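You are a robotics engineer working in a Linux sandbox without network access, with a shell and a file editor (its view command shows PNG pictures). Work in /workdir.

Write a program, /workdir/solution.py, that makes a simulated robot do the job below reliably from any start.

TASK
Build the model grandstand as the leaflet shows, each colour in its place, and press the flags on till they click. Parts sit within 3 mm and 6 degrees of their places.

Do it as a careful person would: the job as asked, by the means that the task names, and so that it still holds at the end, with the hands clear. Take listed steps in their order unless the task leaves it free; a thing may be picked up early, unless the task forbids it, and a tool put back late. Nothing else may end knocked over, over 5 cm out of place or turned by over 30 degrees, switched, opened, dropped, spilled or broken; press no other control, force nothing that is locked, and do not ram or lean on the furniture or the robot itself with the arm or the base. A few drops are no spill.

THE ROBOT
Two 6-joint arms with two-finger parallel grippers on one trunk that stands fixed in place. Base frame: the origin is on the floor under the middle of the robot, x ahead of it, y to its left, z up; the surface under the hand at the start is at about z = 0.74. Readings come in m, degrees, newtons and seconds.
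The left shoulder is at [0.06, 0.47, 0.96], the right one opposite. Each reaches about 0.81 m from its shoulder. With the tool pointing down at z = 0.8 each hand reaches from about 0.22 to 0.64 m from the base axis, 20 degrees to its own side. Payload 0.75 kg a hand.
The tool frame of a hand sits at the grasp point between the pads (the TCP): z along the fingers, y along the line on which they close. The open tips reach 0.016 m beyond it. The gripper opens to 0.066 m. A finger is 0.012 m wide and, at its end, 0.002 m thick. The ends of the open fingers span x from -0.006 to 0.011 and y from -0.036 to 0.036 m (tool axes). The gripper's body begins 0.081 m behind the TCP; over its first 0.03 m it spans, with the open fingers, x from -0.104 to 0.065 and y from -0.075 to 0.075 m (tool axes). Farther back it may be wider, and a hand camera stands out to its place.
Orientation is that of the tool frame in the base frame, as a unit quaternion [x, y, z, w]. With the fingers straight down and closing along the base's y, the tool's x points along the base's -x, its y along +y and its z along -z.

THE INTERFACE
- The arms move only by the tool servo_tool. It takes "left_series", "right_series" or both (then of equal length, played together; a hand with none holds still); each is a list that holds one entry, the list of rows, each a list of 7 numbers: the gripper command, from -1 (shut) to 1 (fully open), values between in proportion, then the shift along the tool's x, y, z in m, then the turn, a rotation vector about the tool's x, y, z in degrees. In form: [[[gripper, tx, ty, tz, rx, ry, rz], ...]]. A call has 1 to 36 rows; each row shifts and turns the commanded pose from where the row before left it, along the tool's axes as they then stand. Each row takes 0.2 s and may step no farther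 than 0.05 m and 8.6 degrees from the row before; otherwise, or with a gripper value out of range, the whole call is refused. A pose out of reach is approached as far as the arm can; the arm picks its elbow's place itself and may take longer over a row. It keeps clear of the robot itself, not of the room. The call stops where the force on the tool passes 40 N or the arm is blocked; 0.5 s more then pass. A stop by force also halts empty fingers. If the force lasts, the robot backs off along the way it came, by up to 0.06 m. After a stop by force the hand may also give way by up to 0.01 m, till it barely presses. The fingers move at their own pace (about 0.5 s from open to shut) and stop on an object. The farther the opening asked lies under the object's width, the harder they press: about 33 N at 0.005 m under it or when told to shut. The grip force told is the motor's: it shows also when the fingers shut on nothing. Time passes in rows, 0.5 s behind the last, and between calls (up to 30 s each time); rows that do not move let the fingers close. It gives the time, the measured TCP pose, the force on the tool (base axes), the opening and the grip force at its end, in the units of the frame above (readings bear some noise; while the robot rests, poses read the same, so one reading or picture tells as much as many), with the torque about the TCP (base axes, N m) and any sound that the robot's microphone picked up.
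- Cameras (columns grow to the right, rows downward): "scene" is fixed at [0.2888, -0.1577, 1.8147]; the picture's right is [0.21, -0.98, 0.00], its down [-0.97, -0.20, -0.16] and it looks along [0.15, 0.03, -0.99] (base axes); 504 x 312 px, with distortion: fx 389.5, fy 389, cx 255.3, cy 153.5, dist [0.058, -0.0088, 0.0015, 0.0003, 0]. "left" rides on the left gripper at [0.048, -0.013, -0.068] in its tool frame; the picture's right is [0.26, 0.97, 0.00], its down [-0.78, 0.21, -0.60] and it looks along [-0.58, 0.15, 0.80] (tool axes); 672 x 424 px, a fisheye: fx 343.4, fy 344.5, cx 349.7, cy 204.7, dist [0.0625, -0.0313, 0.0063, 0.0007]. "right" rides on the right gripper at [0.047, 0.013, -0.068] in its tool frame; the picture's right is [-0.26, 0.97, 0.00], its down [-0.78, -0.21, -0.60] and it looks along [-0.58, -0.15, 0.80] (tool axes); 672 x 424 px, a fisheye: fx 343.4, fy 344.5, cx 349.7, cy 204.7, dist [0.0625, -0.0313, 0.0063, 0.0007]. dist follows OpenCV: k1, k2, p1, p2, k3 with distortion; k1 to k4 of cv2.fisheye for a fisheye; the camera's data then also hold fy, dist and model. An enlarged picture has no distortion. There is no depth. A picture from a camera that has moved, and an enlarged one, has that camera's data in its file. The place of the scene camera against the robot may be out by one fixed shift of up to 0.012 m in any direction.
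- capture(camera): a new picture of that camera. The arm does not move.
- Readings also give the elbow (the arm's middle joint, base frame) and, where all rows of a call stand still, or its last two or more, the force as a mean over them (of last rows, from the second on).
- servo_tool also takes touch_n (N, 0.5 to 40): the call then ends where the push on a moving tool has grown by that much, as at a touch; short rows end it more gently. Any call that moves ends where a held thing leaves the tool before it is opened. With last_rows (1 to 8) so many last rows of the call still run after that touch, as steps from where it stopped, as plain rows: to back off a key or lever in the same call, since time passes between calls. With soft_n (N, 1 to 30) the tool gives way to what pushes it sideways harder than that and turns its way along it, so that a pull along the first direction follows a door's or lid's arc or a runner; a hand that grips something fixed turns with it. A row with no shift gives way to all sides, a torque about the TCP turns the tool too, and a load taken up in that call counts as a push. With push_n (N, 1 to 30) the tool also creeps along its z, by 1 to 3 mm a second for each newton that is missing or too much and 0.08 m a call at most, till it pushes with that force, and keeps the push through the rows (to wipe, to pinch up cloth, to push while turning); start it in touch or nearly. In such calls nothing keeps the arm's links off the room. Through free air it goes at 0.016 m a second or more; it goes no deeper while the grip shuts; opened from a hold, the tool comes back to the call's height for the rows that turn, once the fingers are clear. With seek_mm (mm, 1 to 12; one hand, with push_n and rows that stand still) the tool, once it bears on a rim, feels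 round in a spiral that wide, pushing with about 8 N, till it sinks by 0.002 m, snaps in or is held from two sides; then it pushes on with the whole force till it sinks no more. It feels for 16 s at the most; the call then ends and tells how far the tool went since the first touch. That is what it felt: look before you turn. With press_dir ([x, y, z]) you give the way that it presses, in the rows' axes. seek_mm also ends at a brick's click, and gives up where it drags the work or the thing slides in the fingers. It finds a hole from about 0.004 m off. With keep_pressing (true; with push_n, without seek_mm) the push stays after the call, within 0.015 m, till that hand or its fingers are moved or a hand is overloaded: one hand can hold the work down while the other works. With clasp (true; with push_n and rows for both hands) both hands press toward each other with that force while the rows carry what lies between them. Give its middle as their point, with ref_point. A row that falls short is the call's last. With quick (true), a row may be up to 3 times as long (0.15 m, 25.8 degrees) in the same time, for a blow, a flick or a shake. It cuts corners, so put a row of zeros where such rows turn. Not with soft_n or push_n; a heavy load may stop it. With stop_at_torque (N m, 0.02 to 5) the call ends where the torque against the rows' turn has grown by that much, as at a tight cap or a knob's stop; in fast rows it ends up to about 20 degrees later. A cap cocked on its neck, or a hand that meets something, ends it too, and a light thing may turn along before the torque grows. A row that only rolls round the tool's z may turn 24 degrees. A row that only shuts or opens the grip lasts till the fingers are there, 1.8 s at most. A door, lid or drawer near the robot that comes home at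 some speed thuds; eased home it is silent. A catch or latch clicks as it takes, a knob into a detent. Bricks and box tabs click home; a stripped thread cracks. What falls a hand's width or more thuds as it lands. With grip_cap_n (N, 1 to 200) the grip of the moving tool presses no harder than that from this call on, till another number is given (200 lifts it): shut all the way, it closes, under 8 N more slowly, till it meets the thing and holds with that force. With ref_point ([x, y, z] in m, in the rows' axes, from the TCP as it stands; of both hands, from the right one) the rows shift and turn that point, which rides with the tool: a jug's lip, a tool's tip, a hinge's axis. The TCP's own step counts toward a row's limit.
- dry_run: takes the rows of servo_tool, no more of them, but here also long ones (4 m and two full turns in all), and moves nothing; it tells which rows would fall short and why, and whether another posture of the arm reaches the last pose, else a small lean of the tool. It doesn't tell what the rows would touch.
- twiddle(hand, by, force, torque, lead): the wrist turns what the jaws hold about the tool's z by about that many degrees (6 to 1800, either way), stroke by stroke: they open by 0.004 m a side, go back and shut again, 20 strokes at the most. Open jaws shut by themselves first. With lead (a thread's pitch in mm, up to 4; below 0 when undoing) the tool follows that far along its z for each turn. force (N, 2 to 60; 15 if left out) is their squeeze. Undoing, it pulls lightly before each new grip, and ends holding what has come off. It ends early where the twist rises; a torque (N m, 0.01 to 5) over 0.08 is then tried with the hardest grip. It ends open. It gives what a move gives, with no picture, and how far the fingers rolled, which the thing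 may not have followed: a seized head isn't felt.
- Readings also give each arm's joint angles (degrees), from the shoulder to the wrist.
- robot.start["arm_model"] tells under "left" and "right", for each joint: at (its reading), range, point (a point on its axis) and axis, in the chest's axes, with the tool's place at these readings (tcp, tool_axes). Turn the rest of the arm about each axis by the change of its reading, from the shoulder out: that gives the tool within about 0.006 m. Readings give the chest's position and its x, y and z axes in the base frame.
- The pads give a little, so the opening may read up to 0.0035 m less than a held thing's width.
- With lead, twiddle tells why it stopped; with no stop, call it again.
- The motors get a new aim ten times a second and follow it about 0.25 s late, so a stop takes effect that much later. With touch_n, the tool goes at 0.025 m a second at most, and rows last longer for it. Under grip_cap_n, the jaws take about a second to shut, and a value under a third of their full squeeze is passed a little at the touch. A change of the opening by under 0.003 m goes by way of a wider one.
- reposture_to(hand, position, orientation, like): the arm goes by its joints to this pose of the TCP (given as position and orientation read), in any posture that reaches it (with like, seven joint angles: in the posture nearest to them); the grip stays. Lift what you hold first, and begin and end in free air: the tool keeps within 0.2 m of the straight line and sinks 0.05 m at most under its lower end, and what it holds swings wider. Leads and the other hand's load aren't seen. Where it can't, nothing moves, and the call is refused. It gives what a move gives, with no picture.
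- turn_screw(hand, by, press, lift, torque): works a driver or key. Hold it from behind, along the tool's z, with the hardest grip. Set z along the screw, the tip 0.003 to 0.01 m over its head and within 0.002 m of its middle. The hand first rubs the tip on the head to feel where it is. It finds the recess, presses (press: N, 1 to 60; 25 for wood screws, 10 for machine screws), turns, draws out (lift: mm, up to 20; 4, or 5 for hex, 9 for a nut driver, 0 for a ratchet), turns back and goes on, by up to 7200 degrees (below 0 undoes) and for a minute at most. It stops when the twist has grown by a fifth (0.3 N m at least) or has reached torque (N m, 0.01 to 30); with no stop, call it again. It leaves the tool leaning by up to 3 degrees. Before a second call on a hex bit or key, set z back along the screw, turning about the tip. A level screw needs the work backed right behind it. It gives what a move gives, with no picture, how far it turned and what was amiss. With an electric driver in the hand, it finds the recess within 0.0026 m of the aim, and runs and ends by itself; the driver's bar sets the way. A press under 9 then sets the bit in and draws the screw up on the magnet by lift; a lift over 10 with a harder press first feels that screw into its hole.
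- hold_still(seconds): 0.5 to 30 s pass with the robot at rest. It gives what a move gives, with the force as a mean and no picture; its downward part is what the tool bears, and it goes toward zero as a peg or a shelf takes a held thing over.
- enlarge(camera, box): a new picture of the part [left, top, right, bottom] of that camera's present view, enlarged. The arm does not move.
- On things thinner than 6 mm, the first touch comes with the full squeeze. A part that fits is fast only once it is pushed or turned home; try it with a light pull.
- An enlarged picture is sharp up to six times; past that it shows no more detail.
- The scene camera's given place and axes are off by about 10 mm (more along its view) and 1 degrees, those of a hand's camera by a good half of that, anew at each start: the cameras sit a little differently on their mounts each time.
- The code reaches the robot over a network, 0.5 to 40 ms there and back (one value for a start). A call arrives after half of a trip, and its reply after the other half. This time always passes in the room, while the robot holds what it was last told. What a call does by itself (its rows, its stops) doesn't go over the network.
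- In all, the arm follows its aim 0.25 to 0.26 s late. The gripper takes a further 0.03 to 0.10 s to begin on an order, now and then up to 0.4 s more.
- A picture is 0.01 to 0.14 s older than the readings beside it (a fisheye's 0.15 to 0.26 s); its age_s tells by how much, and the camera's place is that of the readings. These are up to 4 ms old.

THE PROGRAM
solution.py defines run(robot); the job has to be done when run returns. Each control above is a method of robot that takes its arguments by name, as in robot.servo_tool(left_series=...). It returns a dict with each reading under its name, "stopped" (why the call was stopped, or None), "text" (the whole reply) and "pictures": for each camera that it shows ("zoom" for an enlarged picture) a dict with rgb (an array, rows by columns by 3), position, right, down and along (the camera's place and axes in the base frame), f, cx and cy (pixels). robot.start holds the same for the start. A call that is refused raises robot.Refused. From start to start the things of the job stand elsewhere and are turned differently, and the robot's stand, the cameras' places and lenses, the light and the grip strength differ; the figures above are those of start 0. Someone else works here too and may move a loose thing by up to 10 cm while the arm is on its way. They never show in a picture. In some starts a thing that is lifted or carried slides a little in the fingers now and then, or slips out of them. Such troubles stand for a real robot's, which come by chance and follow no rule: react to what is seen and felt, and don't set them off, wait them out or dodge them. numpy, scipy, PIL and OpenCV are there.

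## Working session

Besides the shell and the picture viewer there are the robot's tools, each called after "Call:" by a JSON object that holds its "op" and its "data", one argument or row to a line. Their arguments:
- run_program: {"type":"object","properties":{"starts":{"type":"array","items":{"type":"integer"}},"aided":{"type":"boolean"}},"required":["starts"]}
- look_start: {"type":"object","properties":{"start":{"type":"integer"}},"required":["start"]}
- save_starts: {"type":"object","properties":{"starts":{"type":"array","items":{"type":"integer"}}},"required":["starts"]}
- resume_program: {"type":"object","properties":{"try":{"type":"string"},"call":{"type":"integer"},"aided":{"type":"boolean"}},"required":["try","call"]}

Start 0 reads:
t: 0.0
left_position: [0.3484, 0.049, 0.9589]
left_orientation: [0.004, 1.0, 0.007, -0.005]
left_ft_force: [-0.1, -1.0, -0.8]
left_ft_torque: [0.06, -0.03, 0.01]
left_width: 0.0659
left_gripper_force: 0.1
left_joint angles: [55.6, 33.3, 0.0, 60.4, 0.1, 87.3, 55.1]
left_elbow: [0.181, 0.2929, 1.178]
right_position: [0.3814, -0.2836, 1.0847]
right_orientation: [-0.002, 1.0, -0.004, -0.006]
right_ft_force: [0.1, 0.0, 0.2]
right_ft_torque: [0.0, -0.01, -0.01]
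right_width: 0.0659
right_gripper_force: 0.0
right_joint angles: [30.2, 3.2, 0.0, 81.4, -0.1, 96.3, 30.0]
right_elbow: [0.1261, -0.4319, 1.256]
chest position: [-0.0, 0.0, 0.96]
chest axes: [[1.0, 0.0, 0.0], [0.0, 1.0, 0.0], [0.0, 0.0, 1.0]]
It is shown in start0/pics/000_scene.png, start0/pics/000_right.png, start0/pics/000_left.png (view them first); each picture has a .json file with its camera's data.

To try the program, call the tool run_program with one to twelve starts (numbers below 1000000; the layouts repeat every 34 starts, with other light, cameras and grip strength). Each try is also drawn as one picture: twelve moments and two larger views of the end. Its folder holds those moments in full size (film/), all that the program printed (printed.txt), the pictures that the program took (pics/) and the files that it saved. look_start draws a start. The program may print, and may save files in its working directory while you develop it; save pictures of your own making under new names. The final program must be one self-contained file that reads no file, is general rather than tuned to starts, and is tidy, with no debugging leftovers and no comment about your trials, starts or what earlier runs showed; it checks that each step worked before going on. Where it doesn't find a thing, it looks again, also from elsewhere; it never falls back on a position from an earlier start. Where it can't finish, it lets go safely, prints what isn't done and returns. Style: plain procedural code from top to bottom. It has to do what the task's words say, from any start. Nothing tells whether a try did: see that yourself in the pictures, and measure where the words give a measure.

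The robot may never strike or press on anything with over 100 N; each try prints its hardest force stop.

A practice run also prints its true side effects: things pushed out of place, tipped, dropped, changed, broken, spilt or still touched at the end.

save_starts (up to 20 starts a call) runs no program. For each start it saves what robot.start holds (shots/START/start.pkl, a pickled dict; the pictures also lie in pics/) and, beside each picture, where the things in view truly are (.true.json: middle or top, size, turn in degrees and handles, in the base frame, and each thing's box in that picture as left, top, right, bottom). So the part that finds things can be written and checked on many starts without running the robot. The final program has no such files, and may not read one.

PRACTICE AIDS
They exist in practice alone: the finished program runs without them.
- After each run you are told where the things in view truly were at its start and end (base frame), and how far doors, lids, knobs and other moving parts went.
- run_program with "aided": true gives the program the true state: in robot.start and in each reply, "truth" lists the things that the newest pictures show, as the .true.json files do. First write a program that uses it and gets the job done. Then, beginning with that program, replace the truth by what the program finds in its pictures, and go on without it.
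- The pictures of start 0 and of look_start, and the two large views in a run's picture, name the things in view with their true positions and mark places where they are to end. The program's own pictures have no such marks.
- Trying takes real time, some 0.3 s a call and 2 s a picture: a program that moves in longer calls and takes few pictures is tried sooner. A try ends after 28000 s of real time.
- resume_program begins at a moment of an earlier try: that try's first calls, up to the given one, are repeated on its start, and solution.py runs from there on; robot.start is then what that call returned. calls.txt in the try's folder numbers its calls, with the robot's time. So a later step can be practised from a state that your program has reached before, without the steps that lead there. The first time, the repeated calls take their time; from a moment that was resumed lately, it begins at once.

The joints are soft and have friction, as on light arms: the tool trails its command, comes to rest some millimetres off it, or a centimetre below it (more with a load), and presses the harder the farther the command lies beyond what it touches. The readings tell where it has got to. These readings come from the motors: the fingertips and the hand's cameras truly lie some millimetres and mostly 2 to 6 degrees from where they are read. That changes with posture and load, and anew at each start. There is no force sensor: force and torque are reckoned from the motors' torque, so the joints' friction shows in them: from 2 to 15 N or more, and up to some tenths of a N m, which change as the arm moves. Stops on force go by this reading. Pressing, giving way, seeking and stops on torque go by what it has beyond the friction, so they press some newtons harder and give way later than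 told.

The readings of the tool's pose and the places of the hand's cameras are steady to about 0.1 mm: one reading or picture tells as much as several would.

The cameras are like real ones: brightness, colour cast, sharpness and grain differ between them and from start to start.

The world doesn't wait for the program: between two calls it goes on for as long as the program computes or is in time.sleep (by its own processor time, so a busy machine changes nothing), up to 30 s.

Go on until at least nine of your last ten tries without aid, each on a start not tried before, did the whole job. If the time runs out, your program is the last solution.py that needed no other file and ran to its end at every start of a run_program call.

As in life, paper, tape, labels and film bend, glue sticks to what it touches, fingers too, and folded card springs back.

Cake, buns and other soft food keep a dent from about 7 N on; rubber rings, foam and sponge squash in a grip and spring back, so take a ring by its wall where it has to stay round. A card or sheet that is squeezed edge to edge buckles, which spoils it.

```bash
cd /workdir; ls -laR . | head -50; nproc; python3 -V; python3 -c "import numpy, scipy, cv2, PIL; print(numpy.__version__, scipy.__version__, cv2.__version__, PIL.__version__)"; for f in start0/pics/*.json; do echo $f; cat $f; echo; done
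```

```text
.:
total 16
drwxr-xr-x  4 agent agent 4096 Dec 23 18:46 .
drwxr-xr-x 22 root  root  4096 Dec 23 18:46 ..
drwxr-xr-x  2 agent agent 4096 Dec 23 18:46 pics
drwxr-xr-x  3 agent agent 4096 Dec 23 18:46 start0

./pics:
total 8
drwxr-xr-x 2 agent agent 4096 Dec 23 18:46 .
drwxr-xr-x 4 agent agent 4096 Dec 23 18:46 ..

./start0:
total 12
drwxr-xr-x 3 agent agent 4096 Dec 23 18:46 .
drwxr-xr-x 4 agent agent 4096 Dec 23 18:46 ..
drwxr-xr-x 2 agent agent 4096 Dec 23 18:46 pics

./start0/pics:
total 1116
drwxr-xr-x 2 agent agent   4096 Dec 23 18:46 .
drwxr-xr-x 3 agent agent   4096 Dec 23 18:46 ..
-rw-r--r-- 1 agent agent    273 Jan  1  1970 000_left.json
-rw-r--r-- 1 agent agent 429543 Jan  1  1970 000_left.png
-rw-r--r-- 1 agent agent    275 Jan  1  1970 000_right.json
-rw-r--r-- 1 agent agent 462166 Jan  1  1970 000_right.png
-rw-r--r-- 1 agent agent    276 Jan  1  1970 000_scene.json
-rw-r--r-- 1 agent agent 227495 Jan  1  1970 000_scene.png
2
Python 3.13.15
2.3.5 1.16.1 4.12.0 12.3.0
start0/pics/000_left.json
{"position": [0.3016, 0.0358, 1.0269], "right": [-0.2503, 0.9681, 0.015], "down": [0.7823, 0.1931, 0.5923], "along": [0.5704, 0.1601, -0.8056], "f": 343.4, "cx": 349.7, "cy": 204.7, "fy": 344.5, "dist": [0.0625, -0.0313, 0.0063, 0.0007], "model": "fisheye", "age_s": 0.165}
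start0/pics/000_right.json
{"position": [0.3357, -0.2701, 1.1532], "right": [0.2528, 0.9674, -0.012], "down": [0.783, -0.1974, 0.5898], "along": [0.5683, -0.1585, -0.8075], "f": 343.4, "cx": 349.7, "cy": 204.7, "fy": 344.5, "dist": [0.0625, -0.0313, 0.0063, 0.0007], "model": "fisheye", "age_s": 0.204}
start0/pics/000_scene.json
{"position": [0.2888, -0.1577, 1.8147], "right": [0.2052, -0.9787, 0.0], "down": [-0.9665, -0.2026, -0.1575], "along": [0.1542, 0.0323, -0.9875], "f": 389.5, "cx": 255.3, "cy": 153.5, "fy": 389.0, "dist": [0.058, -0.0088, 0.0015, 0.0003, 0], "model": "radial", "age_s": 0.132}
```

View /workdir/start0/pics/000_scene.png

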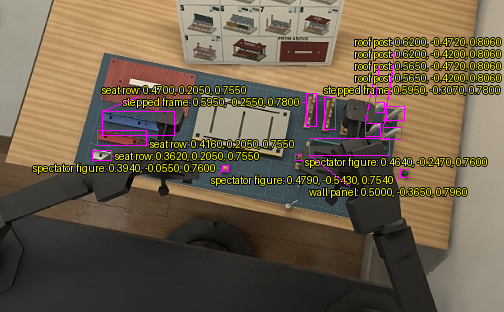

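View /workdir/start0/pics/000_right.png

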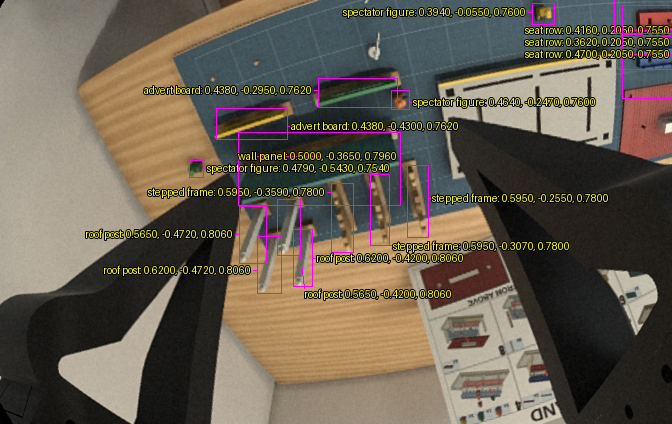

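View /workdir/start0/pics/000_left.png

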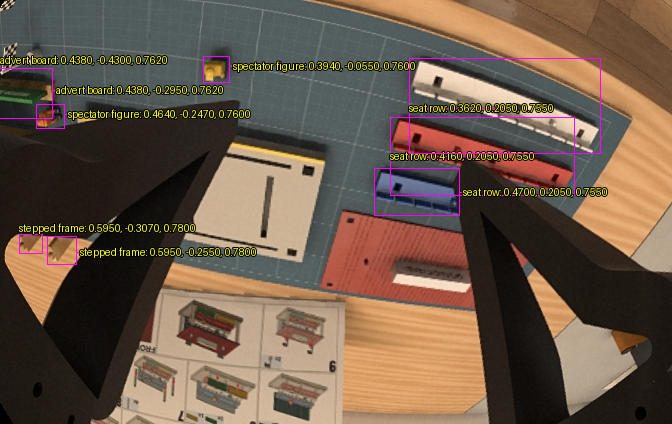

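Call:
{"op": "save_starts", "data": {
  "starts": [0,1,2,3,4,5,6,7,8,9,10,11,12,13,14,15,16,17,18,19]
}}

```text
shots/0: start.pkl, pics/000_scene.true.json, pics/000_right.true.json, pics/000_left.true.json
shots/1: start.pkl, pics/000_scene.true.json, pics/000_right.true.json, pics/000_left.true.json
shots/2: start.pkl, pics/000_scene.true.json, pics/000_right.true.json, pics/000_left.true.json
shots/3: start.pkl, pics/000_scene.true.json, pics/000_right.true.json, pics/000_left.true.json
shots/4: start.pkl, pics/000_scene.true.json, pics/000_right.true.json, pics/000_left.true.json
shots/5: start.pkl, pics/000_scene.true.json, pics/000_right.true.json, pics/000_left.true.json
shots/6: start.pkl, pics/000_scene.true.json, pics/000_right.true.json, pics/000_left.true.json
shots/7: start.pkl, pics/000_scene.true.json, pics/000_right.true.json, pics/000_left.true.json
shots/8: start.pkl, pics/000_scene.true.json, pics/000_right.true.json, pics/000_left.true.json
shots/9: start.pkl, pics/000_scene.true.json, pics/000_right.true.json, pics/000_left.true.json
shots/10: start.pkl, pics/000_scene.true.json, pics/000_right.true.json, pics/000_left.true.json
shots/11: start.pkl, pics/000_scene.true.json, pics/000_right.true.json, pics/000_left.true.json
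shots/12: start.pkl, pics/000_scene.true.json, pics/000_right.true.json, pics/000_left.true.json
shots/13: start.pkl, pics/000_scene.true.json, pics/000_right.true.json, pics/000_left.true.json
shots/14: start.pkl, pics/000_scene.true.json, pics/000_right.true.json, pics/000_left.true.json
shots/15: start.pkl, pics/000_scene.true.json, pics/000_right.true.json, pics/000_left.true.json
shots/16: start.pkl, pics/000_scene.true.json, pics/000_right.true.json, pics/000_left.true.json
shots/17: start.pkl, pics/000_scene.true.json, pics/000_right.true.json, pics/000_left.true.json
shots/18: start.pkl, pics/000_scene.true.json, pics/000_right.true.json, pics/000_left.true.json
shots/19: start.pkl, pics/000_scene.true.json, pics/000_right.true.json, pics/000_left.true.json
```

Call:
{"op": "look_start", "data": {
  "start": 1
}}

```text
t: 0.0
left_position: [0.3506, 0.0296, 0.959]
left_orientation: [0.003, 1.0, 0.008, -0.005]
left_ft_force: [0.6, -1.3, 0.2]
left_ft_torque: [0.0, 0.01, 0.0]
left_width: 0.066
left_gripper_force: 0.2
left_joint angles: [56.6, 38.0, 0.0, 52.3, 0.0, 90.9, 56.3]
left_elbow: [0.1871, 0.2772, 1.1601]
right_position: [0.31, -0.3936, 1.0368]
right_orientation: [0.002, 1.0, -0.003, -0.005]
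right_ft_force: [0.0, 0.2, -0.1]
right_ft_torque: [0.01, 0.05, -0.01]
right_width: 0.066
right_gripper_force: 0.1
right_joint angles: [17.0, -17.8, 0.0, 113.0, -0.1, 85.5, 17.2]
right_elbow: [0.027, -0.4801, 1.264]
chest position: [0.0002, 0.0001, 0.9603]
chest axes: [[1.0, 0.0, 0.0], [0.0, 1.0, 0.0], [0.0, 0.0, 1.0]]
pictures: runs/002_start1/pics/000_scene.png, runs/002_start1/pics/000_right.png, runs/002_start1/pics/000_left.png
```

```bash
cd /workdir; cat shots/0/pics/000_scene.true.json; echo; ls shots/0 shots/0/pics; python3 -c "
import pickle
d=pickle.load(open('shots/0/start.pkl','rb'))
for k,v in d.items():
    if k!='pictures': print(k, v)
print({k:(v if k!='rgb' else v.shape) for k,v in d['pictures']['left'].items()})
"
```

```text
{"time_s": 0.0, "things": [{"name": "stepped frame", "centre": [0.595, -0.255, 0.78], "size": [0.006, 0.078, 0.069], "yaw": -90.0, "tilt": 0, "foot_top_z": [0.746, 0.815], "box": [306, 93, 316, 126]}, {"name": "stepped frame", "centre": [0.595, -0.307, 0.78], "size": [0.006, 0.078, 0.069], "yaw": -90.0, "tilt": 0, "foot_top_z": [0.746, 0.815], "box": [324, 97, 335, 129]}, {"name": "stepped frame", "centre": [0.595, -0.359, 0.78], "size": [0.006, 0.078, 0.069], "yaw": -90.0, "tilt": 0, "foot_top_z": [0.746, 0.815]}, {"name": "seat row", "centre": [0.416, 0.205, 0.755], "size": [0.2, 0.024, 0.019], "yaw": -90.0, "tilt": 0, "foot_top_z": [0.746, 0.765], "box": [97, 130, 146, 145]}, {"name": "spectator figure", "centre": [0.394, -0.055, 0.76], "size": [0.015, 0.018, 0.028], "yaw": 94.0, "tilt": 0, "foot_top_z": [0.746, 0.774], "box": [222, 165, 228, 171]}, {"name": "seat row", "centre": [0.362, 0.205, 0.755], "size": [0.2, 0.024, 0.019], "yaw": -90.0, "tilt": 0, "foot_top_z": [0.746, 0.765], "box": [92, 150, 111, 160]}, {"name": "spectator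 figure", "centre": [0.479, -0.543, 0.754], "size": [0.015, 0.018, 0.028], "yaw": 61.0, "tilt": 0, "foot_top_z": [0.74, 0.768], "box": [400, 169, 409, 177]}, {"name": "seat row", "centre": [0.47, 0.205, 0.755], "size": [0.2, 0.024, 0.019], "yaw": -90.0, "tilt": 0, "foot_top_z": [0.746, 0.765], "box": [102, 111, 174, 135]}, {"name": "spectator figure", "centre": [0.464, -0.247, 0.76], "size": [0.015, 0.018, 0.028], "yaw": -173.0, "tilt": 0, "foot_top_z": [0.746, 0.774], "box": [295, 154, 301, 160]}, {"name": "wall panel", "centre": [0.5, -0.365, 0.796], "size": [0.194, 0.004, 0.1], "yaw": -90.0, "tilt": 0, "foot_top_z": [0.746, 0.846], "box": [309, 138, 389, 155]}, {"name": "advert board", "centre": [0.438, -0.43, 0.762], "size": [0.092, 0.004, 0.032], "yaw": -90.0, "tilt": 0, "foot_top_z": [0.746, 0.778]}, {"name": "advert board", "centre": [0.438, -0.295, 0.762], "size": [0.092, 0.004, 0.032], "yaw": -90.0, "tilt": 0, "foot_top_z": [0.746, 0.778]}, {"name": "roof post", "centre": [0.565, -0.42, 0.806], "size": [0.01, 0.01, 0.121], "yaw": -90.0, "tilt": 0, "foot_top_z": [0.746, 0.867], "box": [365, 123, 380, 136]}, {"name": "roof post", "centre": [0.565, -0.472, 0.806], "size": [0.01, 0.01, 0.121], "yaw": -90.0, "tilt": 0, "foot_top_z": [0.746, 0.867], "box": [383, 127, 401, 139]}, {"name": "roof post", "centre": [0.62, -0.42, 0.806], "size": [0.01, 0.01, 0.121], "yaw": -90.0, "tilt": 0, "foot_top_z": [0.746, 0.867], "box": [375, 102, 384, 112]}, {"name": "roof post", "centre": [0.62, -0.472, 0.806], "size": [0.01, 0.01, 0.121], "yaw": -90.0, "tilt": 0, "foot_top_z": [0.746, 0.867], "box": [386, 106, 404, 120]}]}
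shots/0:
pics
start.pkl

shots/0/pics:
000_left.json
000_left.png
000_left.true.json
000_right.json
000_right.png
000_right.true.json
000_scene.json
000_scene.png
000_scene.true.json
stopped None
text t: 0.0
left_position: [0.3484, 0.049, 0.9589]
left_orientation: [0.004, 1.0, 0.007, -0.005]
left_ft_force: [-0.1, -1.0, -0.8]
left_ft_torque: [0.06, -0.03, 0.01]
left_width: 0.0659
left_gripper_force: 0.1
left_joint angles: [55.6, 33.3, 0.0, 60.4, 0.1, 87.3, 55.1]
left_elbow: [0.181, 0.2929, 1.178]
right_position: [0.3814, -0.2836, 1.0847]
right_orientation: [-0.002, 1.0, -0.004, -0.006]
right_ft_force: [0.1, 0.0, 0.2]
right_ft_torque: [0.0, -0.01, -0.01]
right_width: 0.0659
right_gripper_force: 0.0
right_joint angles: [30.2, 3.2, 0.0, 81.4, -0.1, 96.3, 30.0]
right_elbow: [0.1261, -0.4319, 1.256]
chest position: [-0.0, 0.0, 0.96]
chest axes: [[1.0, 0.0, 0.0], [0.0, 1.0, 0.0], [0.0, 0.0, 1.0]]
t 0.0
left_position [0.3484, 0.049, 0.9589]
left_orientation [0.004, 1.0, 0.007, -0.005]
left_ft_force [-0.1, -1.0, -0.8]
left_ft_torque [0.06, -0.03, 0.01]
left_width 0.0659
left_gripper_force 0.1
left_joint angles [55.6, 33.3, 0.0, 60.4, 0.1, 87.3, 55.1]
left_elbow [0.181, 0.2929, 1.178]
right_position [0.3814, -0.2836, 1.0847]
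right_orientation [-0.002, 1.0, -0.004, -0.006]
right_ft_force [0.1, 0.0, 0.2]
right_ft_torque [0.0, -0.01, -0.01]
right_width 0.0659
right_gripper_force 0.0
right_joint angles [30.2, 3.2, 0.0, 81.4, -0.1, 96.3, 30.0]
right_elbow [0.1261, -0.4319, 1.256]
chest position [-0.0, 0.0, 0.96]
chest axes [[1.0, 0.0, 0.0], [0.0, 1.0, 0.0], [0.0, 0.0, 1.0]]
arm_model {'left': {'at': [55.55, 33.3, 0.0, 60.44, 0.1, 87.28, 55.14], 'range': [[-175.0, 175.0], [-104.0, 70.0], [0.0, 0.0], [2.0, 178.0], [-175.0, 175.0], [-105.0, 126.0], [-175.0, 175.0]], 'point': [[0.06, 0.47, -0.0481], [0.06, 0.47, 0.0], [0.06, 0.47, 0.0], [0.1813, 0.2931, 0.2181], [0.2942, 0.1286, 0.205], [0.3506, 0.0463, 0.1985], [0.3494, 0.0477, 0.0938]], 'axis': [[0.0, 0.0, -1.0], [0.8246, 0.5656, 0.0], [0.0, 0.0, 0.0], [0.8246, 0.5656, 0.0], [-0.5644, 0.8229, 0.0652], [0.8246, 0.5657, -0.0018], [0.0115, -0.0136, 0.9998]], 'slides': [False, False, False, False, False, False, False], 'tcp': [0.3484, 0.049, -0.0012], 'tool_axes': [[-0.9999, 0.0062, 0.0108], [0.0064, 0.9999, 0.0135], [-0.0107, 0.0136, -0.9999]]}, 'right': {'at': [30.17, 3.18, 0.0, 81.44, -0.07, 96.33, 29.96], 'range': [[-175.0, 175.0], [-104.0, 70.0], [0.0, 0.0], [2.0, 178.0], [-175.0, 175.0], [-105.0, 126.0], [-175.0, 175.0]], 'point': [[0.06, -0.47, -0.048], [0.06, -0.47, 0.0], [0.06, -0.47, 0.0], [0.1258, -0.4317, 0.2962], [0.298, -0.3317, 0.315], [0.384, -0.2816, 0.3244], [0.3826, -0.2826, 0.2196]], 'axis': [[0.0, 0.0, 1.0], [-0.5026, 0.8645, 0.0], [0.0, 0.0, 0.0], [-0.5026, 0.8645, 0.0], [0.8607, 0.5004, 0.0938], [-0.5025, 0.8646, -0.0012], [-0.0137, -0.0093, -0.9999]], 'slides': [False, False, False, False, False, False, False], 'tcp': [0.3814, -0.2835, 0.1246], 'tool_axes': [[-0.9999, -0.0027, 0.0129], [-0.0028, 1.0, -0.0093], [-0.0129, -0.0093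, -0.9999]]}}
{'position': array([0.3016, 0.0358, 1.0269]), 'right': array([-0.2503,  0.9681,  0.015 ]), 'down': array([0.7823, 0.1931, 0.5923]), 'along': array([ 0.5704,  0.1601, -0.8056]), 'f': 343.4, 'cx': 349.7, 'cy': 204.7, 'fy': 344.5, 'dist': array([ 0.0625, -0.0313,  0.0063,  0.0007]), 'model': 'fisheye', 'age_s': 0.165, 'rgb': (424, 672, 3)}
```

View /workdir/runs/002_start1/pics/000_scene.png

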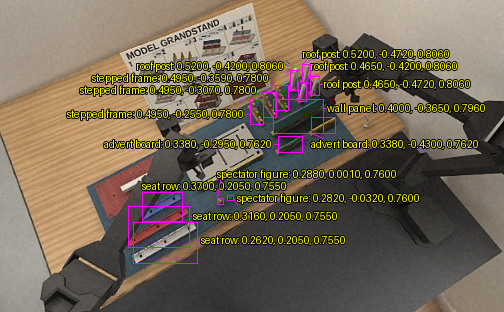

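```bash
cd /workdir; cat > montage.py <<'E'
import sys, cv2, numpy as np
def montage(files, cols, out, scale=1.0, labels=None):
    ims=[cv2.imread(f) if isinstance(f,str) else f for f in files]
    if scale!=1: ims=[cv2.resize(i,None,fx=scale,fy=scale,interpolation=cv2.INTER_AREA if scale<1 else cv2.INTER_CUBIC) for i in ims]
    h=max(i.shape[0] for i in ims); w=max(i.shape[1] for i in ims)
    rows=(len(ims)+cols-1)//cols
    M=np.zeros((rows*h,cols*w,3),np.uint8)
    for k,i in enumerate(ims):
        r,c=divmod(k,cols); M[r*h:r*h+i.shape[0],c*w:c*w+i.shape[1]]=i
        t=labels[k] if labels else (files[k][-28:] if isinstance(files[k],str) else str(k))
        cv2.putText(M,t,(c*w+3,r*h+14),cv2.FONT_HERSHEY_SIMPLEX,0.45,(0,255,255),1,cv2.LINE_AA)
    cv2.imwrite(out,M)
if __name__=='__main__':
    montage(sys.argv[4:],int(sys.argv[2]),sys.argv[1],float(sys.argv[3]))
E
python3 montage.py /tmp/m.png 3 1 $(for i in 0 1 2 3 4 5 6 7 8 9 10 11; do echo shots/$i/pics/000_scene.png; done)
python3 - <<'E'
import json,pickle
for s in range(20):
    d=pickle.load(open(f'shots/{s}/start.pkl','rb'))
    T={}
    for c in ['scene','left','right']:
        for t in json.load(open(f'shots/{s}/pics/000_{c}.true.json'))['things']:
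            T[(t['name'],tuple(t['centre']))]=t
    print(s,d['pictures']['scene']['position'],d['pictures']['scene']['along'],d['pictures']['scene']['f'],d['pictures']['scene']['rgb'].shape, d['left_position'],d['right_position'], d['chest position'])
    names=sorted(set(k[0] for k in T))
    for n in names:
        print('    ',n,[(*t['centre'],t['yaw']) for k,t in T.items() if k[0]==n], {tuple(t['size']) for k,t in T.items() if k[0]==n})
E
```

```text
0 [ 0.2888 -0.1577  1.8147] [ 0.1542  0.0323 -0.9875] 389.5 (312, 504, 3) [0.3484, 0.049, 0.9589] [0.3814, -0.2836, 1.0847] [-0.0, 0.0, 0.96]
     advert board [(0.438, -0.43, 0.762, -90.0), (0.438, -0.295, 0.762, -90.0)] {(0.092, 0.004, 0.032)}
     roof post [(0.565, -0.42, 0.806, -90.0), (0.565, -0.472, 0.806, -90.0), (0.62, -0.42, 0.806, -90.0), (0.62, -0.472, 0.806, -90.0)] {(0.01, 0.01, 0.121)}
     seat row [(0.416, 0.205, 0.755, -90.0), (0.362, 0.205, 0.755, -90.0), (0.47, 0.205, 0.755, -90.0)] {(0.2, 0.024, 0.019)}
     spectator figure [(0.394, -0.055, 0.76, 94.0), (0.479, -0.543, 0.754, 61.0), (0.464, -0.247, 0.76, -173.0)] {(0.015, 0.018, 0.028)}
     stepped frame [(0.595, -0.255, 0.78, -90.0), (0.595, -0.307, 0.78, -90.0), (0.595, -0.359, 0.78, -90.0)] {(0.006, 0.078, 0.069)}
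     wall panel [(0.5, -0.365, 0.796, -90.0)] {(0.194, 0.004, 0.1)}
1 [0.0551 0.0063 1.7995] [ 0.284  -0.175  -0.9427] 325.8 (312, 504, 3) [0.3506, 0.0296, 0.959] [0.31, -0.3936, 1.0368] [0.0002, 0.0001, 0.9603]
     advert board [(0.338, -0.43, 0.762, -90.0), (0.338, -0.295, 0.762, -90.0)] {(0.092, 0.004, 0.032)}
     roof post [(0.465, -0.42, 0.806, -90.0), (0.465, -0.472, 0.806, -90.0), (0.52, -0.42, 0.806, -90.0), (0.52, -0.472, 0.806, -90.0)] {(0.01, 0.01, 0.121)}
     seat row [(0.316, 0.205, 0.755, -90.0), (0.262, 0.205, 0.755, -90.0), (0.37, 0.205, 0.755, -90.0)] {(0.2, 0.024, 0.019)}
     spectator figure [(0.451, -0.591, 0.754, 69.0), (0.282, -0.032, 0.76, 131.0), (0.288, 0.001, 0.76, 94.0)] {(0.015, 0.018, 0.028)}
     stepped frame [(0.495, -0.255, 0.78, -90.0), (0.495, -0.307, 0.78, -90.0), (0.495, -0.359, 0.78, -90.0)] {(0.006, 0.078, 0.069)}
     wall panel [(0.4, -0.365, 0.796, -90.0)] {(0.194, 0.004, 0.1)}
2 [0.1414 0.1413 1.7442] [ 0.2943 -0.2352 -0.9263] 332.1 (312, 504, 3) [0.3477, 0.0505, 0.9842] [0.3381, -0.2455, 1.0563] [-0.0001, -0.0, 0.96]
     advert board [(0.388, -0.38, 0.762, -90.0), (0.388, -0.245, 0.762, -90.0)] {(0.092, 0.004, 0.032)}
     roof post [(0.515, -0.37, 0.806, -90.0), (0.515, -0.422, 0.806, -90.0), (0.57, -0.37, 0.806, -90.0), (0.57, -0.422, 0.806, -90.0)] {(0.01, 0.01, 0.121)}
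     seat row [(0.366, 0.255, 0.755, -90.0), (0.3, 0.153, 0.755, 105.0), (0.42, 0.255, 0.755, -90.0)] {(0.2, 0.024, 0.019)}
     spectator figure [(0.379, -0.115, 0.76, 93.0), (0.377, -0.001, 0.76, -168.0), (0.655, -0.26, 0.754, -15.0)] {(0.015, 0.018, 0.028)}
     stepped frame [(0.545, -0.205, 0.78, -90.0), (0.545, -0.257, 0.78, -90.0), (0.545, -0.309, 0.78, -90.0)] {(0.006, 0.078, 0.069)}
     wall panel [(0.45, -0.315, 0.796, -90.0)] {(0.194, 0.004, 0.1)}
3 [ 0.1793 -0.4008  1.8129] [ 0.1998  0.1541 -0.9676] 316.7 (312, 504, 3) [0.2838, -0.0476, 0.9587] [0.2789, -0.3546, 1.0344] [-0.0, 0.0, 0.96]
     advert board [(0.388, -0.43, 0.762, -90.0), (0.388, -0.295, 0.762, -90.0)] {(0.092, 0.004, 0.032)}
     roof post [(0.515, -0.42, 0.806, -90.0), (0.515, -0.472, 0.806, -90.0), (0.57, -0.42, 0.806, -90.0), (0.57, -0.472, 0.806, -90.0)] {(0.01, 0.01, 0.121)}
     seat row [(0.35, 0.23, 0.755, 85.0), (0.268, 0.252, 0.753, 89.0), (0.42, 0.205, 0.755, -90.0)] {(0.2, 0.024, 0.019)}
     spectator figure [(0.476, -0.562, 0.754, 177.0), (0.352, -0.225, 0.76, 158.0), (0.284, -0.407, 0.76, -29.0)] {(0.015, 0.018, 0.028)}
     stepped frame [(0.545, -0.255, 0.78, -90.0), (0.545, -0.307, 0.78, -90.0), (0.545, -0.359, 0.78, -90.0)] {(0.006, 0.078, 0.069)}
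     wall panel [(0.45, -0.365, 0.796, -90.0)] {(0.194, 0.004, 0.1)}
4 [0.1947 0.0529 1.8362] [ 0.2119 -0.1992 -0.9568] 321.5 (312, 504, 3) [0.3521, -0.0105, 0.9579] [0.297, -0.3731, 1.021] [0.0001, 0.0001, 0.9599]
     advert board [(0.388, -0.48, 0.762, -90.0), (0.388, -0.345, 0.762, -90.0)] {(0.092, 0.004, 0.032)}
     grandstand roof [(0.528, 0.155, 0.759, -90.0)] {(0.248, 0.126, 0.026)}
     roof post [(0.515, -0.47, 0.806, -90.0), (0.515, -0.522, 0.806, -90.0), (0.57, -0.47, 0.806, -90.0), (0.57, -0.522, 0.806, -90.0)] {(0.01, 0.01, 0.121)}
     seat row [(0.365, 0.215, 0.755, -83.0), (0.273, 0.094, 0.755, 84.0), (0.424, 0.121, 0.755, 88.0)] {(0.2, 0.024, 0.019)}
     spectator figure [(0.254, -0.472, 0.749, 98.0), (0.302, -0.079, 0.76, 43.0)] {(0.015, 0.018, 0.028)}
     stepped frame [(0.545, -0.305, 0.78, -90.0), (0.545, -0.357, 0.78, -90.0), (0.545, -0.409, 0.78, -90.0)] {(0.006, 0.078, 0.069)}
     wall panel [(0.45, -0.415, 0.796, -90.0)] {(0.194, 0.004, 0.1)}
5 [ 1.8910e-01 -8.0000e-04  1.8286e+00] [ 0.2111 -0.1248 -0.9695] 356.9 (312, 504, 3) [0.3513, 0.0105, 0.9583] [0.41, -0.3954, 1.0842] [0.0, 0.0001, 0.9602]
     advert board [(0.388, -0.43, 0.762, -90.0), (0.388, -0.295, 0.762, -90.0)] {(0.092, 0.004, 0.032)}
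     roof post [(0.515, -0.42, 0.806, -90.0), (0.515, -0.472, 0.806, -90.0), (0.57, -0.42, 0.806, -90.0), (0.57, -0.472, 0.806, -90.0)] {(0.01, 0.01, 0.121)}
     seat row [(0.367, 0.11, 0.755, 93.0), (0.312, 0.205, 0.755, -90.0), (0.42, 0.205, 0.755, -90.0)] {(0.2, 0.024, 0.019)}
     spectator figure [(0.414, -0.313, 0.76, 53.0), (0.285, -0.009, 0.76, 140.0), (0.284, -0.092, 0.76, 26.0)] {(0.015, 0.018, 0.028)}
     stepped frame [(0.545, -0.255, 0.78, -90.0), (0.545, -0.307, 0.78, -90.0), (0.545, -0.359, 0.78, -90.0)] {(0.006, 0.078, 0.069)}
     wall panel [(0.45, -0.365, 0.796, -90.0)] {(0.194, 0.004, 0.1)}
6 [-0.0445 -0.257   2.1779] [ 0.3204  0.055  -0.9457] 417.7 (312, 504, 3) [0.3498, 0.0382, 0.9593] [0.4076, -0.3695, 1.0167] [-0.0, -0.0, 0.9599]
     advert board [(0.438, -0.48, 0.762, -90.0), (0.438, -0.345, 0.762, -90.0)] {(0.092, 0.004, 0.032)}
     roof post [(0.565, -0.47, 0.806, -90.0), (0.565, -0.522, 0.806, -90.0), (0.62, -0.47, 0.806, -90.0), (0.62, -0.522, 0.806, -90.0)] {(0.01, 0.01, 0.121)}
     seat row [(0.416, 0.155, 0.755, -90.0), (0.362, 0.155, 0.755, -90.0), (0.469, 0.198, 0.755, 88.0)] {(0.2, 0.024, 0.019)}
     spectator figure [(0.345, -0.291, 0.76, -132.0), (0.501, -0.648, 0.754, 38.0), (0.405, -0.224, 0.76, -103.0)] {(0.015, 0.018, 0.028)}
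     stepped frame [(0.595, -0.305, 0.78, -90.0), (0.595, -0.357, 0.78, -90.0), (0.595, -0.409, 0.78, -90.0)] {(0.006, 0.078, 0.069)}
     wall panel [(0.5, -0.415, 0.796, -90.0)] {(0.194, 0.004, 0.1)}
7 [0.0768 0.2267 2.1223] [ 0.2037 -0.2293 -0.9518] 393.2 (312, 504, 3) [0.2866, 0.032, 1.0422] [0.375, -0.3773, 1.0432] [-0.0, 0.0001, 0.9601]
     advert board [(0.388, -0.38, 0.762, -90.0), (0.388, -0.245, 0.762, -90.0)] {(0.092, 0.004, 0.032)}
     roof post [(0.515, -0.37, 0.806, -90.0), (0.515, -0.422, 0.806, -90.0), (0.57, -0.37, 0.806, -90.0), (0.57, -0.422, 0.806, -90.0)] {(0.01, 0.01, 0.121)}
     seat row [(0.366, 0.255, 0.755, -90.0), (0.301, 0.296, 0.755, -85.0), (0.42, 0.255, 0.755, -90.0)] {(0.2, 0.024, 0.019)}
     spectator figure [(0.543, -0.359, 0.76, -3.0), (0.281, -0.056, 0.76, 43.0), (0.265, -0.257, 0.757, -82.0)] {(0.015, 0.018, 0.028)}
     stepped frame [(0.545, -0.205, 0.78, -90.0), (0.545, -0.257, 0.78, -90.0), (0.545, -0.309, 0.78, -90.0)] {(0.006, 0.078, 0.069)}
     wall panel [(0.45, -0.315, 0.796, -90.0)] {(0.194, 0.004, 0.1)}
8 [-0.0786  0.0788  2.148 ] [ 0.3552 -0.1312 -0.9255] 417.7 (312, 504, 3) [0.2843, -0.037, 0.9585] [0.3551, -0.388, 1.0084] [0.0002, 0.0, 0.96]
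     advert board [(0.388, -0.38, 0.762, -90.0), (0.388, -0.245, 0.762, -90.0)] {(0.092, 0.004, 0.032)}
     roof post [(0.515, -0.37, 0.806, -90.0), (0.515, -0.422, 0.806, -90.0), (0.57, -0.37, 0.806, -90.0), (0.57, -0.422, 0.806, -90.0)] {(0.01, 0.01, 0.121)}
     seat row [(0.366, 0.255, 0.755, -90.0), (0.284, 0.142, 0.755, -76.0), (0.42, 0.255, 0.755, -90.0)] {(0.2, 0.024, 0.019)}
     spectator figure [(0.287, -0.467, 0.754, -6.0), (0.343, -0.337, 0.76, -118.0), (0.439, -0.497, 0.754, 10.0)] {(0.015, 0.018, 0.028)}
     stepped frame [(0.545, -0.205, 0.78, -90.0), (0.545, -0.257, 0.78, -90.0), (0.545, -0.309, 0.78, -90.0)] {(0.006, 0.078, 0.069)}
     wall panel [(0.45, -0.315, 0.796, -90.0)] {(0.194, 0.004, 0.1)}
9 [0.0573 0.0717 2.1472] [ 0.2572 -0.1806 -0.9493] 417.7 (312, 504, 3) [0.3515, -0.0038, 0.9585] [0.2817, -0.4028, 1.0753] [0.0001, -0.0002, 0.9599]
     advert board [(0.388, -0.43, 0.762, -90.0), (0.388, -0.295, 0.762, -90.0)] {(0.092, 0.004, 0.032)}
     roof post [(0.515, -0.42, 0.806, -90.0), (0.515, -0.472, 0.806, -90.0), (0.57, -0.42, 0.806, -90.0), (0.57, -0.472, 0.806, -90.0)] {(0.01, 0.01, 0.121)}
     seat row [(0.366, 0.205, 0.755, -90.0), (0.3, 0.108, 0.755, 92.0), (0.42, 0.205, 0.755, -90.0)] {(0.2, 0.024, 0.019)}
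     spectator figure [(0.461, -0.562, 0.754, -64.0), (0.289, -0.497, 0.76, -10.0), (0.326, -0.425, 0.76, 13.0)] {(0.015, 0.018, 0.028)}
     stepped frame [(0.545, -0.255, 0.78, -90.0), (0.545, -0.307, 0.78, -90.0), (0.545, -0.359, 0.78, -90.0)] {(0.006, 0.078, 0.069)}
     wall panel [(0.45, -0.365, 0.796, -90.0)] {(0.194, 0.004, 0.1)}
10 [-0.078   0.154   2.1395] [ 0.3576 -0.1528 -0.9213] 417.7 (312, 504, 3) [0.2879, 0.0021, 1.041] [0.3665, -0.3794, 1.0033] [0.0002, -0.0001, 0.9602]
     advert board [(0.388, -0.38, 0.762, -90.0), (0.388, -0.245, 0.762, -90.0)] {(0.092, 0.004, 0.032)}
     roof post [(0.515, -0.37, 0.806, -90.0), (0.515, -0.422, 0.806, -90.0), (0.57, -0.37, 0.806, -90.0), (0.57, -0.422, 0.806, -90.0)] {(0.01, 0.01, 0.121)}
     seat row [(0.366, 0.255, 0.755, -90.0), (0.303, 0.172, 0.755, 79.0), (0.42, 0.255, 0.755, -90.0)] {(0.2, 0.024, 0.019)}
     spectator figure [(0.31, -0.48, 0.749, 162.0), (0.483, -0.514, 0.754, 64.0), (0.295, -0.067, 0.76, -180.0)] {(0.015, 0.018, 0.028)}
     stepped frame [(0.545, -0.205, 0.78, -90.0), (0.545, -0.257, 0.78, -90.0), (0.545, -0.309, 0.78, -90.0)] {(0.006, 0.078, 0.069)}
     wall panel [(0.45, -0.315, 0.796, -90.0)] {(0.194, 0.004, 0.1)}
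11 [0.209  0.1061 1.8374] [ 0.1817 -0.212  -0.9602] 295.5 (312, 504, 3) [0.3499, 0.0334, 0.9588] [0.3533, -0.363, 1.0698] [-0.0, -0.0002, 0.9601]
     advert board [(0.388, -0.43, 0.762, -90.0), (0.388, -0.295, 0.762, -90.0)] {(0.092, 0.004, 0.032)}
     roof post [(0.515, -0.42, 0.806, -90.0), (0.515, -0.472, 0.806, -90.0), (0.57, -0.42, 0.806, -90.0), (0.57, -0.472, 0.806, -90.0)] {(0.01, 0.01, 0.121)}
     seat row [(0.354, 0.274, 0.755, -89.0), (0.312, 0.205, 0.755, -90.0), (0.42, 0.205, 0.755, -90.0)] {(0.2, 0.024, 0.019)}
     spectator figure [(0.634, -0.417, 0.747, 92.0), (0.345, -0.493, 0.76, -102.0), (0.287, 0.011, 0.76, 18.0)] {(0.015, 0.018, 0.028)}
     stepped frame [(0.545, -0.255, 0.78, -90.0), (0.545, -0.307, 0.78, -90.0), (0.545, -0.359, 0.78, -90.0)] {(0.006, 0.078, 0.069)}
     wall panel [(0.45, -0.365, 0.796, -90.0)] {(0.194, 0.004, 0.1)}
12 [ 0.1878 -0.1858  1.8745] [ 0.1442  0.0231 -0.9893] 373.7 (312, 504, 3) [0.2865, -0.0208, 0.9588] [0.302, -0.3301, 0.9948] [-0.0, -0.0, 0.9601]
     advert board [(0.388, -0.43, 0.762, -90.0), (0.388, -0.295, 0.762, -90.0)] {(0.092, 0.004, 0.032)}
     roof post [(0.515, -0.42, 0.806, -90.0), (0.515, -0.472, 0.806, -90.0), (0.57, -0.42, 0.806, -90.0), (0.57, -0.472, 0.806, -90.0)] {(0.01, 0.01, 0.121)}
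     seat row [(0.364, 0.278, 0.755, 95.0), (0.312, 0.205, 0.755, -90.0), (0.422, 0.239, 0.755, -86.0)] {(0.2, 0.024, 0.019)}
     spectator figure [(0.419, -0.545, 0.754, 92.0), (0.349, -0.029, 0.76, -7.0), (0.276, -0.171, 0.76, -50.0)] {(0.015, 0.018, 0.028)}
     stepped frame [(0.545, -0.255, 0.78, -90.0), (0.545, -0.307, 0.78, -90.0), (0.545, -0.359, 0.78, -90.0)] {(0.006, 0.078, 0.069)}
     wall panel [(0.45, -0.365, 0.796, -90.0)] {(0.194, 0.004, 0.1)}
13 [0.031  0.0061 1.7662] [ 0.445  -0.1306 -0.886 ] 414.4 (312, 504, 3) [0.2871, -0.019, 0.9588] [0.3369, -0.351, 1.0469] [-0.0, -0.0001, 0.9601]
     advert board [(0.438, -0.43, 0.762, -90.0), (0.438, -0.295, 0.762, -90.0)] {(0.092, 0.004, 0.032)}
     roof post [(0.565, -0.42, 0.806, -90.0), (0.565, -0.472, 0.806, -90.0), (0.62, -0.42, 0.806, -90.0), (0.62, -0.472, 0.806, -90.0)] {(0.01, 0.01, 0.121)}
     seat row [(0.416, 0.205, 0.755, -90.0), (0.347, -0.055, 0.755, -89.0), (0.47, 0.205, 0.755, -90.0)] {(0.2, 0.024, 0.019)}
     spectator figure [(0.333, -0.337, 0.76, 33.0), (0.403, -0.191, 0.76, -72.0), (0.676, -0.404, 0.747, 116.0)] {(0.015, 0.018, 0.028)}
     stepped frame [(0.595, -0.255, 0.78, -90.0), (0.595, -0.307, 0.78, -90.0), (0.595, -0.359, 0.78, -90.0)] {(0.006, 0.078, 0.069)}
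     wall panel [(0.5, -0.365, 0.796, -90.0)] {(0.194, 0.004, 0.1)}
14 [0.206  0.0345 1.8321] [ 0.2692 -0.1128 -0.9565] 352.9 (312, 504, 3) [0.3478, 0.0563, 0.996] [0.4046, -0.2955, 1.0546] [-0.0002, -0.0002, 0.96]
     advert board [(0.438, -0.38, 0.762, -90.0), (0.438, -0.245, 0.762, -90.0)] {(0.092, 0.004, 0.032)}
     roof post [(0.565, -0.37, 0.806, -90.0), (0.565, -0.422, 0.806, -90.0), (0.62, -0.37, 0.806, -90.0), (0.62, -0.422, 0.806, -90.0)] {(0.01, 0.01, 0.121)}
     seat row [(0.417, 0.222, 0.755, -87.0), (0.362, 0.255, 0.755, -90.0), (0.47, 0.255, 0.755, -90.0)] {(0.2, 0.024, 0.019)}
     spectator figure [(0.307, -0.239, 0.754, -69.0), (0.342, -0.519, 0.754, 115.0), (0.665, -0.406, 0.757, 124.0)] {(0.015, 0.018, 0.028)}
     stepped frame [(0.595, -0.205, 0.78, -90.0), (0.595, -0.257, 0.78, -90.0), (0.595, -0.309, 0.78, -90.0)] {(0.006, 0.078, 0.069)}
     wall panel [(0.5, -0.315, 0.796, -90.0)] {(0.194, 0.004, 0.1)}
15 [-0.3236  0.7011  1.7336] [ 0.5379 -0.5536 -0.6357] 417.7 (312, 504, 3) [0.3521, 0.0044, 0.9895] [0.342, -0.3892, 1.0652] [-0.0, -0.0, 0.9601]
     advert board [(0.388, -0.38, 0.762, -90.0), (0.388, -0.245, 0.762, -90.0)] {(0.092, 0.004, 0.032)}
     grandstand roof [(0.603, 0.283, 0.759, -172.0)] {(0.248, 0.126, 0.026)}
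     roof post [(0.515, -0.37, 0.806, -90.0), (0.515, -0.422, 0.806, -90.0), (0.57, -0.37, 0.806, -90.0), (0.57, -0.422, 0.806, -90.0)] {(0.01, 0.01, 0.121)}
     seat row [(0.366, 0.255, 0.755, -90.0), (0.293, 0.085, 0.755, -90.0), (0.438, 0.237, 0.755, 89.0)] {(0.2, 0.024, 0.019)}
     spectator figure [(0.287, -0.512, 0.754, -164.0), (0.256, -0.087, 0.754, 51.0)] {(0.015, 0.018, 0.028)}
     stepped frame [(0.545, -0.205, 0.78, -90.0), (0.545, -0.257, 0.78, -90.0), (0.545, -0.309, 0.78, -90.0)] {(0.006, 0.078, 0.069)}
     wall panel [(0.45, -0.315, 0.796, -90.0)] {(0.194, 0.004, 0.1)}
16 [0.0517 0.7747 1.1721] [ 0.3487 -0.8473 -0.4005] 355.3 (312, 504, 3) [0.3514, 0.0042, 0.9585] [0.3581, -0.3443, 1.0106] [-0.0, -0.0001, 0.96]
     advert board [(0.388, -0.38, 0.762, -90.0), (0.388, -0.245, 0.762, -90.0)] {(0.092, 0.004, 0.032)}
     roof post [(0.515, -0.37, 0.806, -90.0), (0.515, -0.422, 0.806, -90.0), (0.57, -0.37, 0.806, -90.0), (0.57, -0.422, 0.806, -90.0)] {(0.01, 0.01, 0.121)}
     seat row [(0.331, 0.04, 0.755, -87.0), (0.312, 0.3, 0.755, -76.0), (0.42, 0.255, 0.755, -90.0)] {(0.2, 0.024, 0.019)}
     spectator figure [(0.634, -0.246, 0.754, -153.0), (0.489, -0.543, 0.754, -164.0), (0.286, -0.316, 0.76, -111.0)] {(0.015, 0.018, 0.028)}
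     stepped frame [(0.545, -0.205, 0.78, -90.0), (0.545, -0.257, 0.78, -90.0), (0.545, -0.309, 0.78, -90.0)] {(0.006, 0.078, 0.069)}
     wall panel [(0.45, -0.315, 0.796, -90.0)] {(0.194, 0.004, 0.1)}
17 [-0.0392  0.2843  2.1541] [ 0.296  -0.2787 -0.9136] 417.7 (312, 504, 3) [0.2829, 0.0568, 1.0647] [0.353, -0.2939, 1.0382] [0.0001, -0.0001, 0.96]
     advert board [(0.388, -0.38, 0.762, -90.0), (0.388, -0.245, 0.762, -90.0)] {(0.092, 0.004, 0.032)}
     roof post [(0.515, -0.37, 0.806, -90.0), (0.515, -0.422, 0.806, -90.0), (0.57, -0.37, 0.806, -90.0), (0.57, -0.422, 0.806, -90.0)] {(0.01, 0.01, 0.121)}
     seat row [(0.336, 0.144, 0.755, 79.0), (0.268, 0.217, 0.754, -93.0), (0.424, 0.324, 0.755, 91.0)] {(0.2, 0.024, 0.019)}
     spectator figure [(0.326, -0.006, 0.76, 124.0), (0.356, -0.162, 0.76, 34.0), (0.43, -0.492, 0.754, -14.0)] {(0.015, 0.018, 0.028)}
     stepped frame [(0.545, -0.205, 0.78, -90.0), (0.545, -0.257, 0.78, -90.0), (0.545, -0.309, 0.78, -90.0)] {(0.006, 0.078, 0.069)}
     wall panel [(0.45, -0.315, 0.796, -90.0)] {(0.194, 0.004, 0.1)}
18 [-0.0503 -0.4087  2.132 ] [ 0.3412  0.2251 -0.9126] 417.7 (312, 504, 3) [0.345, 0.0719, 1.002] [0.3554, -0.218, 1.03] [-0.0002, -0.0001, 0.9601]
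     advert board [(0.388, -0.38, 0.762, -90.0), (0.388, -0.245, 0.762, -90.0)] {(0.092, 0.004, 0.032)}
     roof post [(0.515, -0.37, 0.806, -90.0), (0.515, -0.422, 0.806, -90.0), (0.57, -0.37, 0.806, -90.0), (0.57, -0.422, 0.806, -90.0)] {(0.01, 0.01, 0.121)}
     seat row [(0.366, 0.255, 0.755, -90.0), (0.308, 0.277, 0.755, 81.0), (0.414, 0.309, 0.755, 91.0)] {(0.2, 0.024, 0.019)}
     spectator figure [(0.345, -0.181, 0.76, -17.0), (0.381, -0.524, 0.754, 43.0), (0.281, 0.02, 0.76, -65.0)] {(0.015, 0.018, 0.028)}
     stepped frame [(0.545, -0.205, 0.78, -90.0), (0.545, -0.257, 0.78, -90.0), (0.545, -0.309, 0.78, -90.0)] {(0.006, 0.078, 0.069)}
     wall panel [(0.45, -0.315, 0.796, -90.0)] {(0.194, 0.004, 0.1)}
19 [0.0519 0.0518 2.1914] [ 0.2494 -0.0898 -0.9642] 417.7 (312, 504, 3) [0.3416, 0.0856, 1.0224] [0.3937, -0.2297, 1.0303] [0.0001, -0.0, 0.9601]
     advert board [(0.388, -0.38, 0.762, -90.0), (0.388, -0.245, 0.762, -90.0)] {(0.092, 0.004, 0.032)}
     roof post [(0.515, -0.37, 0.806, -90.0), (0.515, -0.422, 0.806, -90.0), (0.57, -0.37, 0.806, -90.0), (0.57, -0.422, 0.806, -90.0)] {(0.01, 0.01, 0.121)}
     seat row [(0.366, 0.255, 0.755, -90.0), (0.274, 0.331, 0.755, -98.0), (0.42, 0.255, 0.755, -90.0)] {(0.2, 0.024, 0.019)}
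     spectator figure [(0.318, -0.107, 0.76, 85.0), (0.294, -0.355, 0.76, 126.0), (0.378, -0.006, 0.76, 52.0)] {(0.015, 0.018, 0.028)}
     stepped frame [(0.545, -0.205, 0.78, -90.0), (0.545, -0.257, 0.78, -90.0), (0.545, -0.309, 0.78, -90.0)] {(0.006, 0.078, 0.069)}
     wall panel [(0.45, -0.315, 0.796, -90.0)] {(0.194, 0.004, 0.1)}
```

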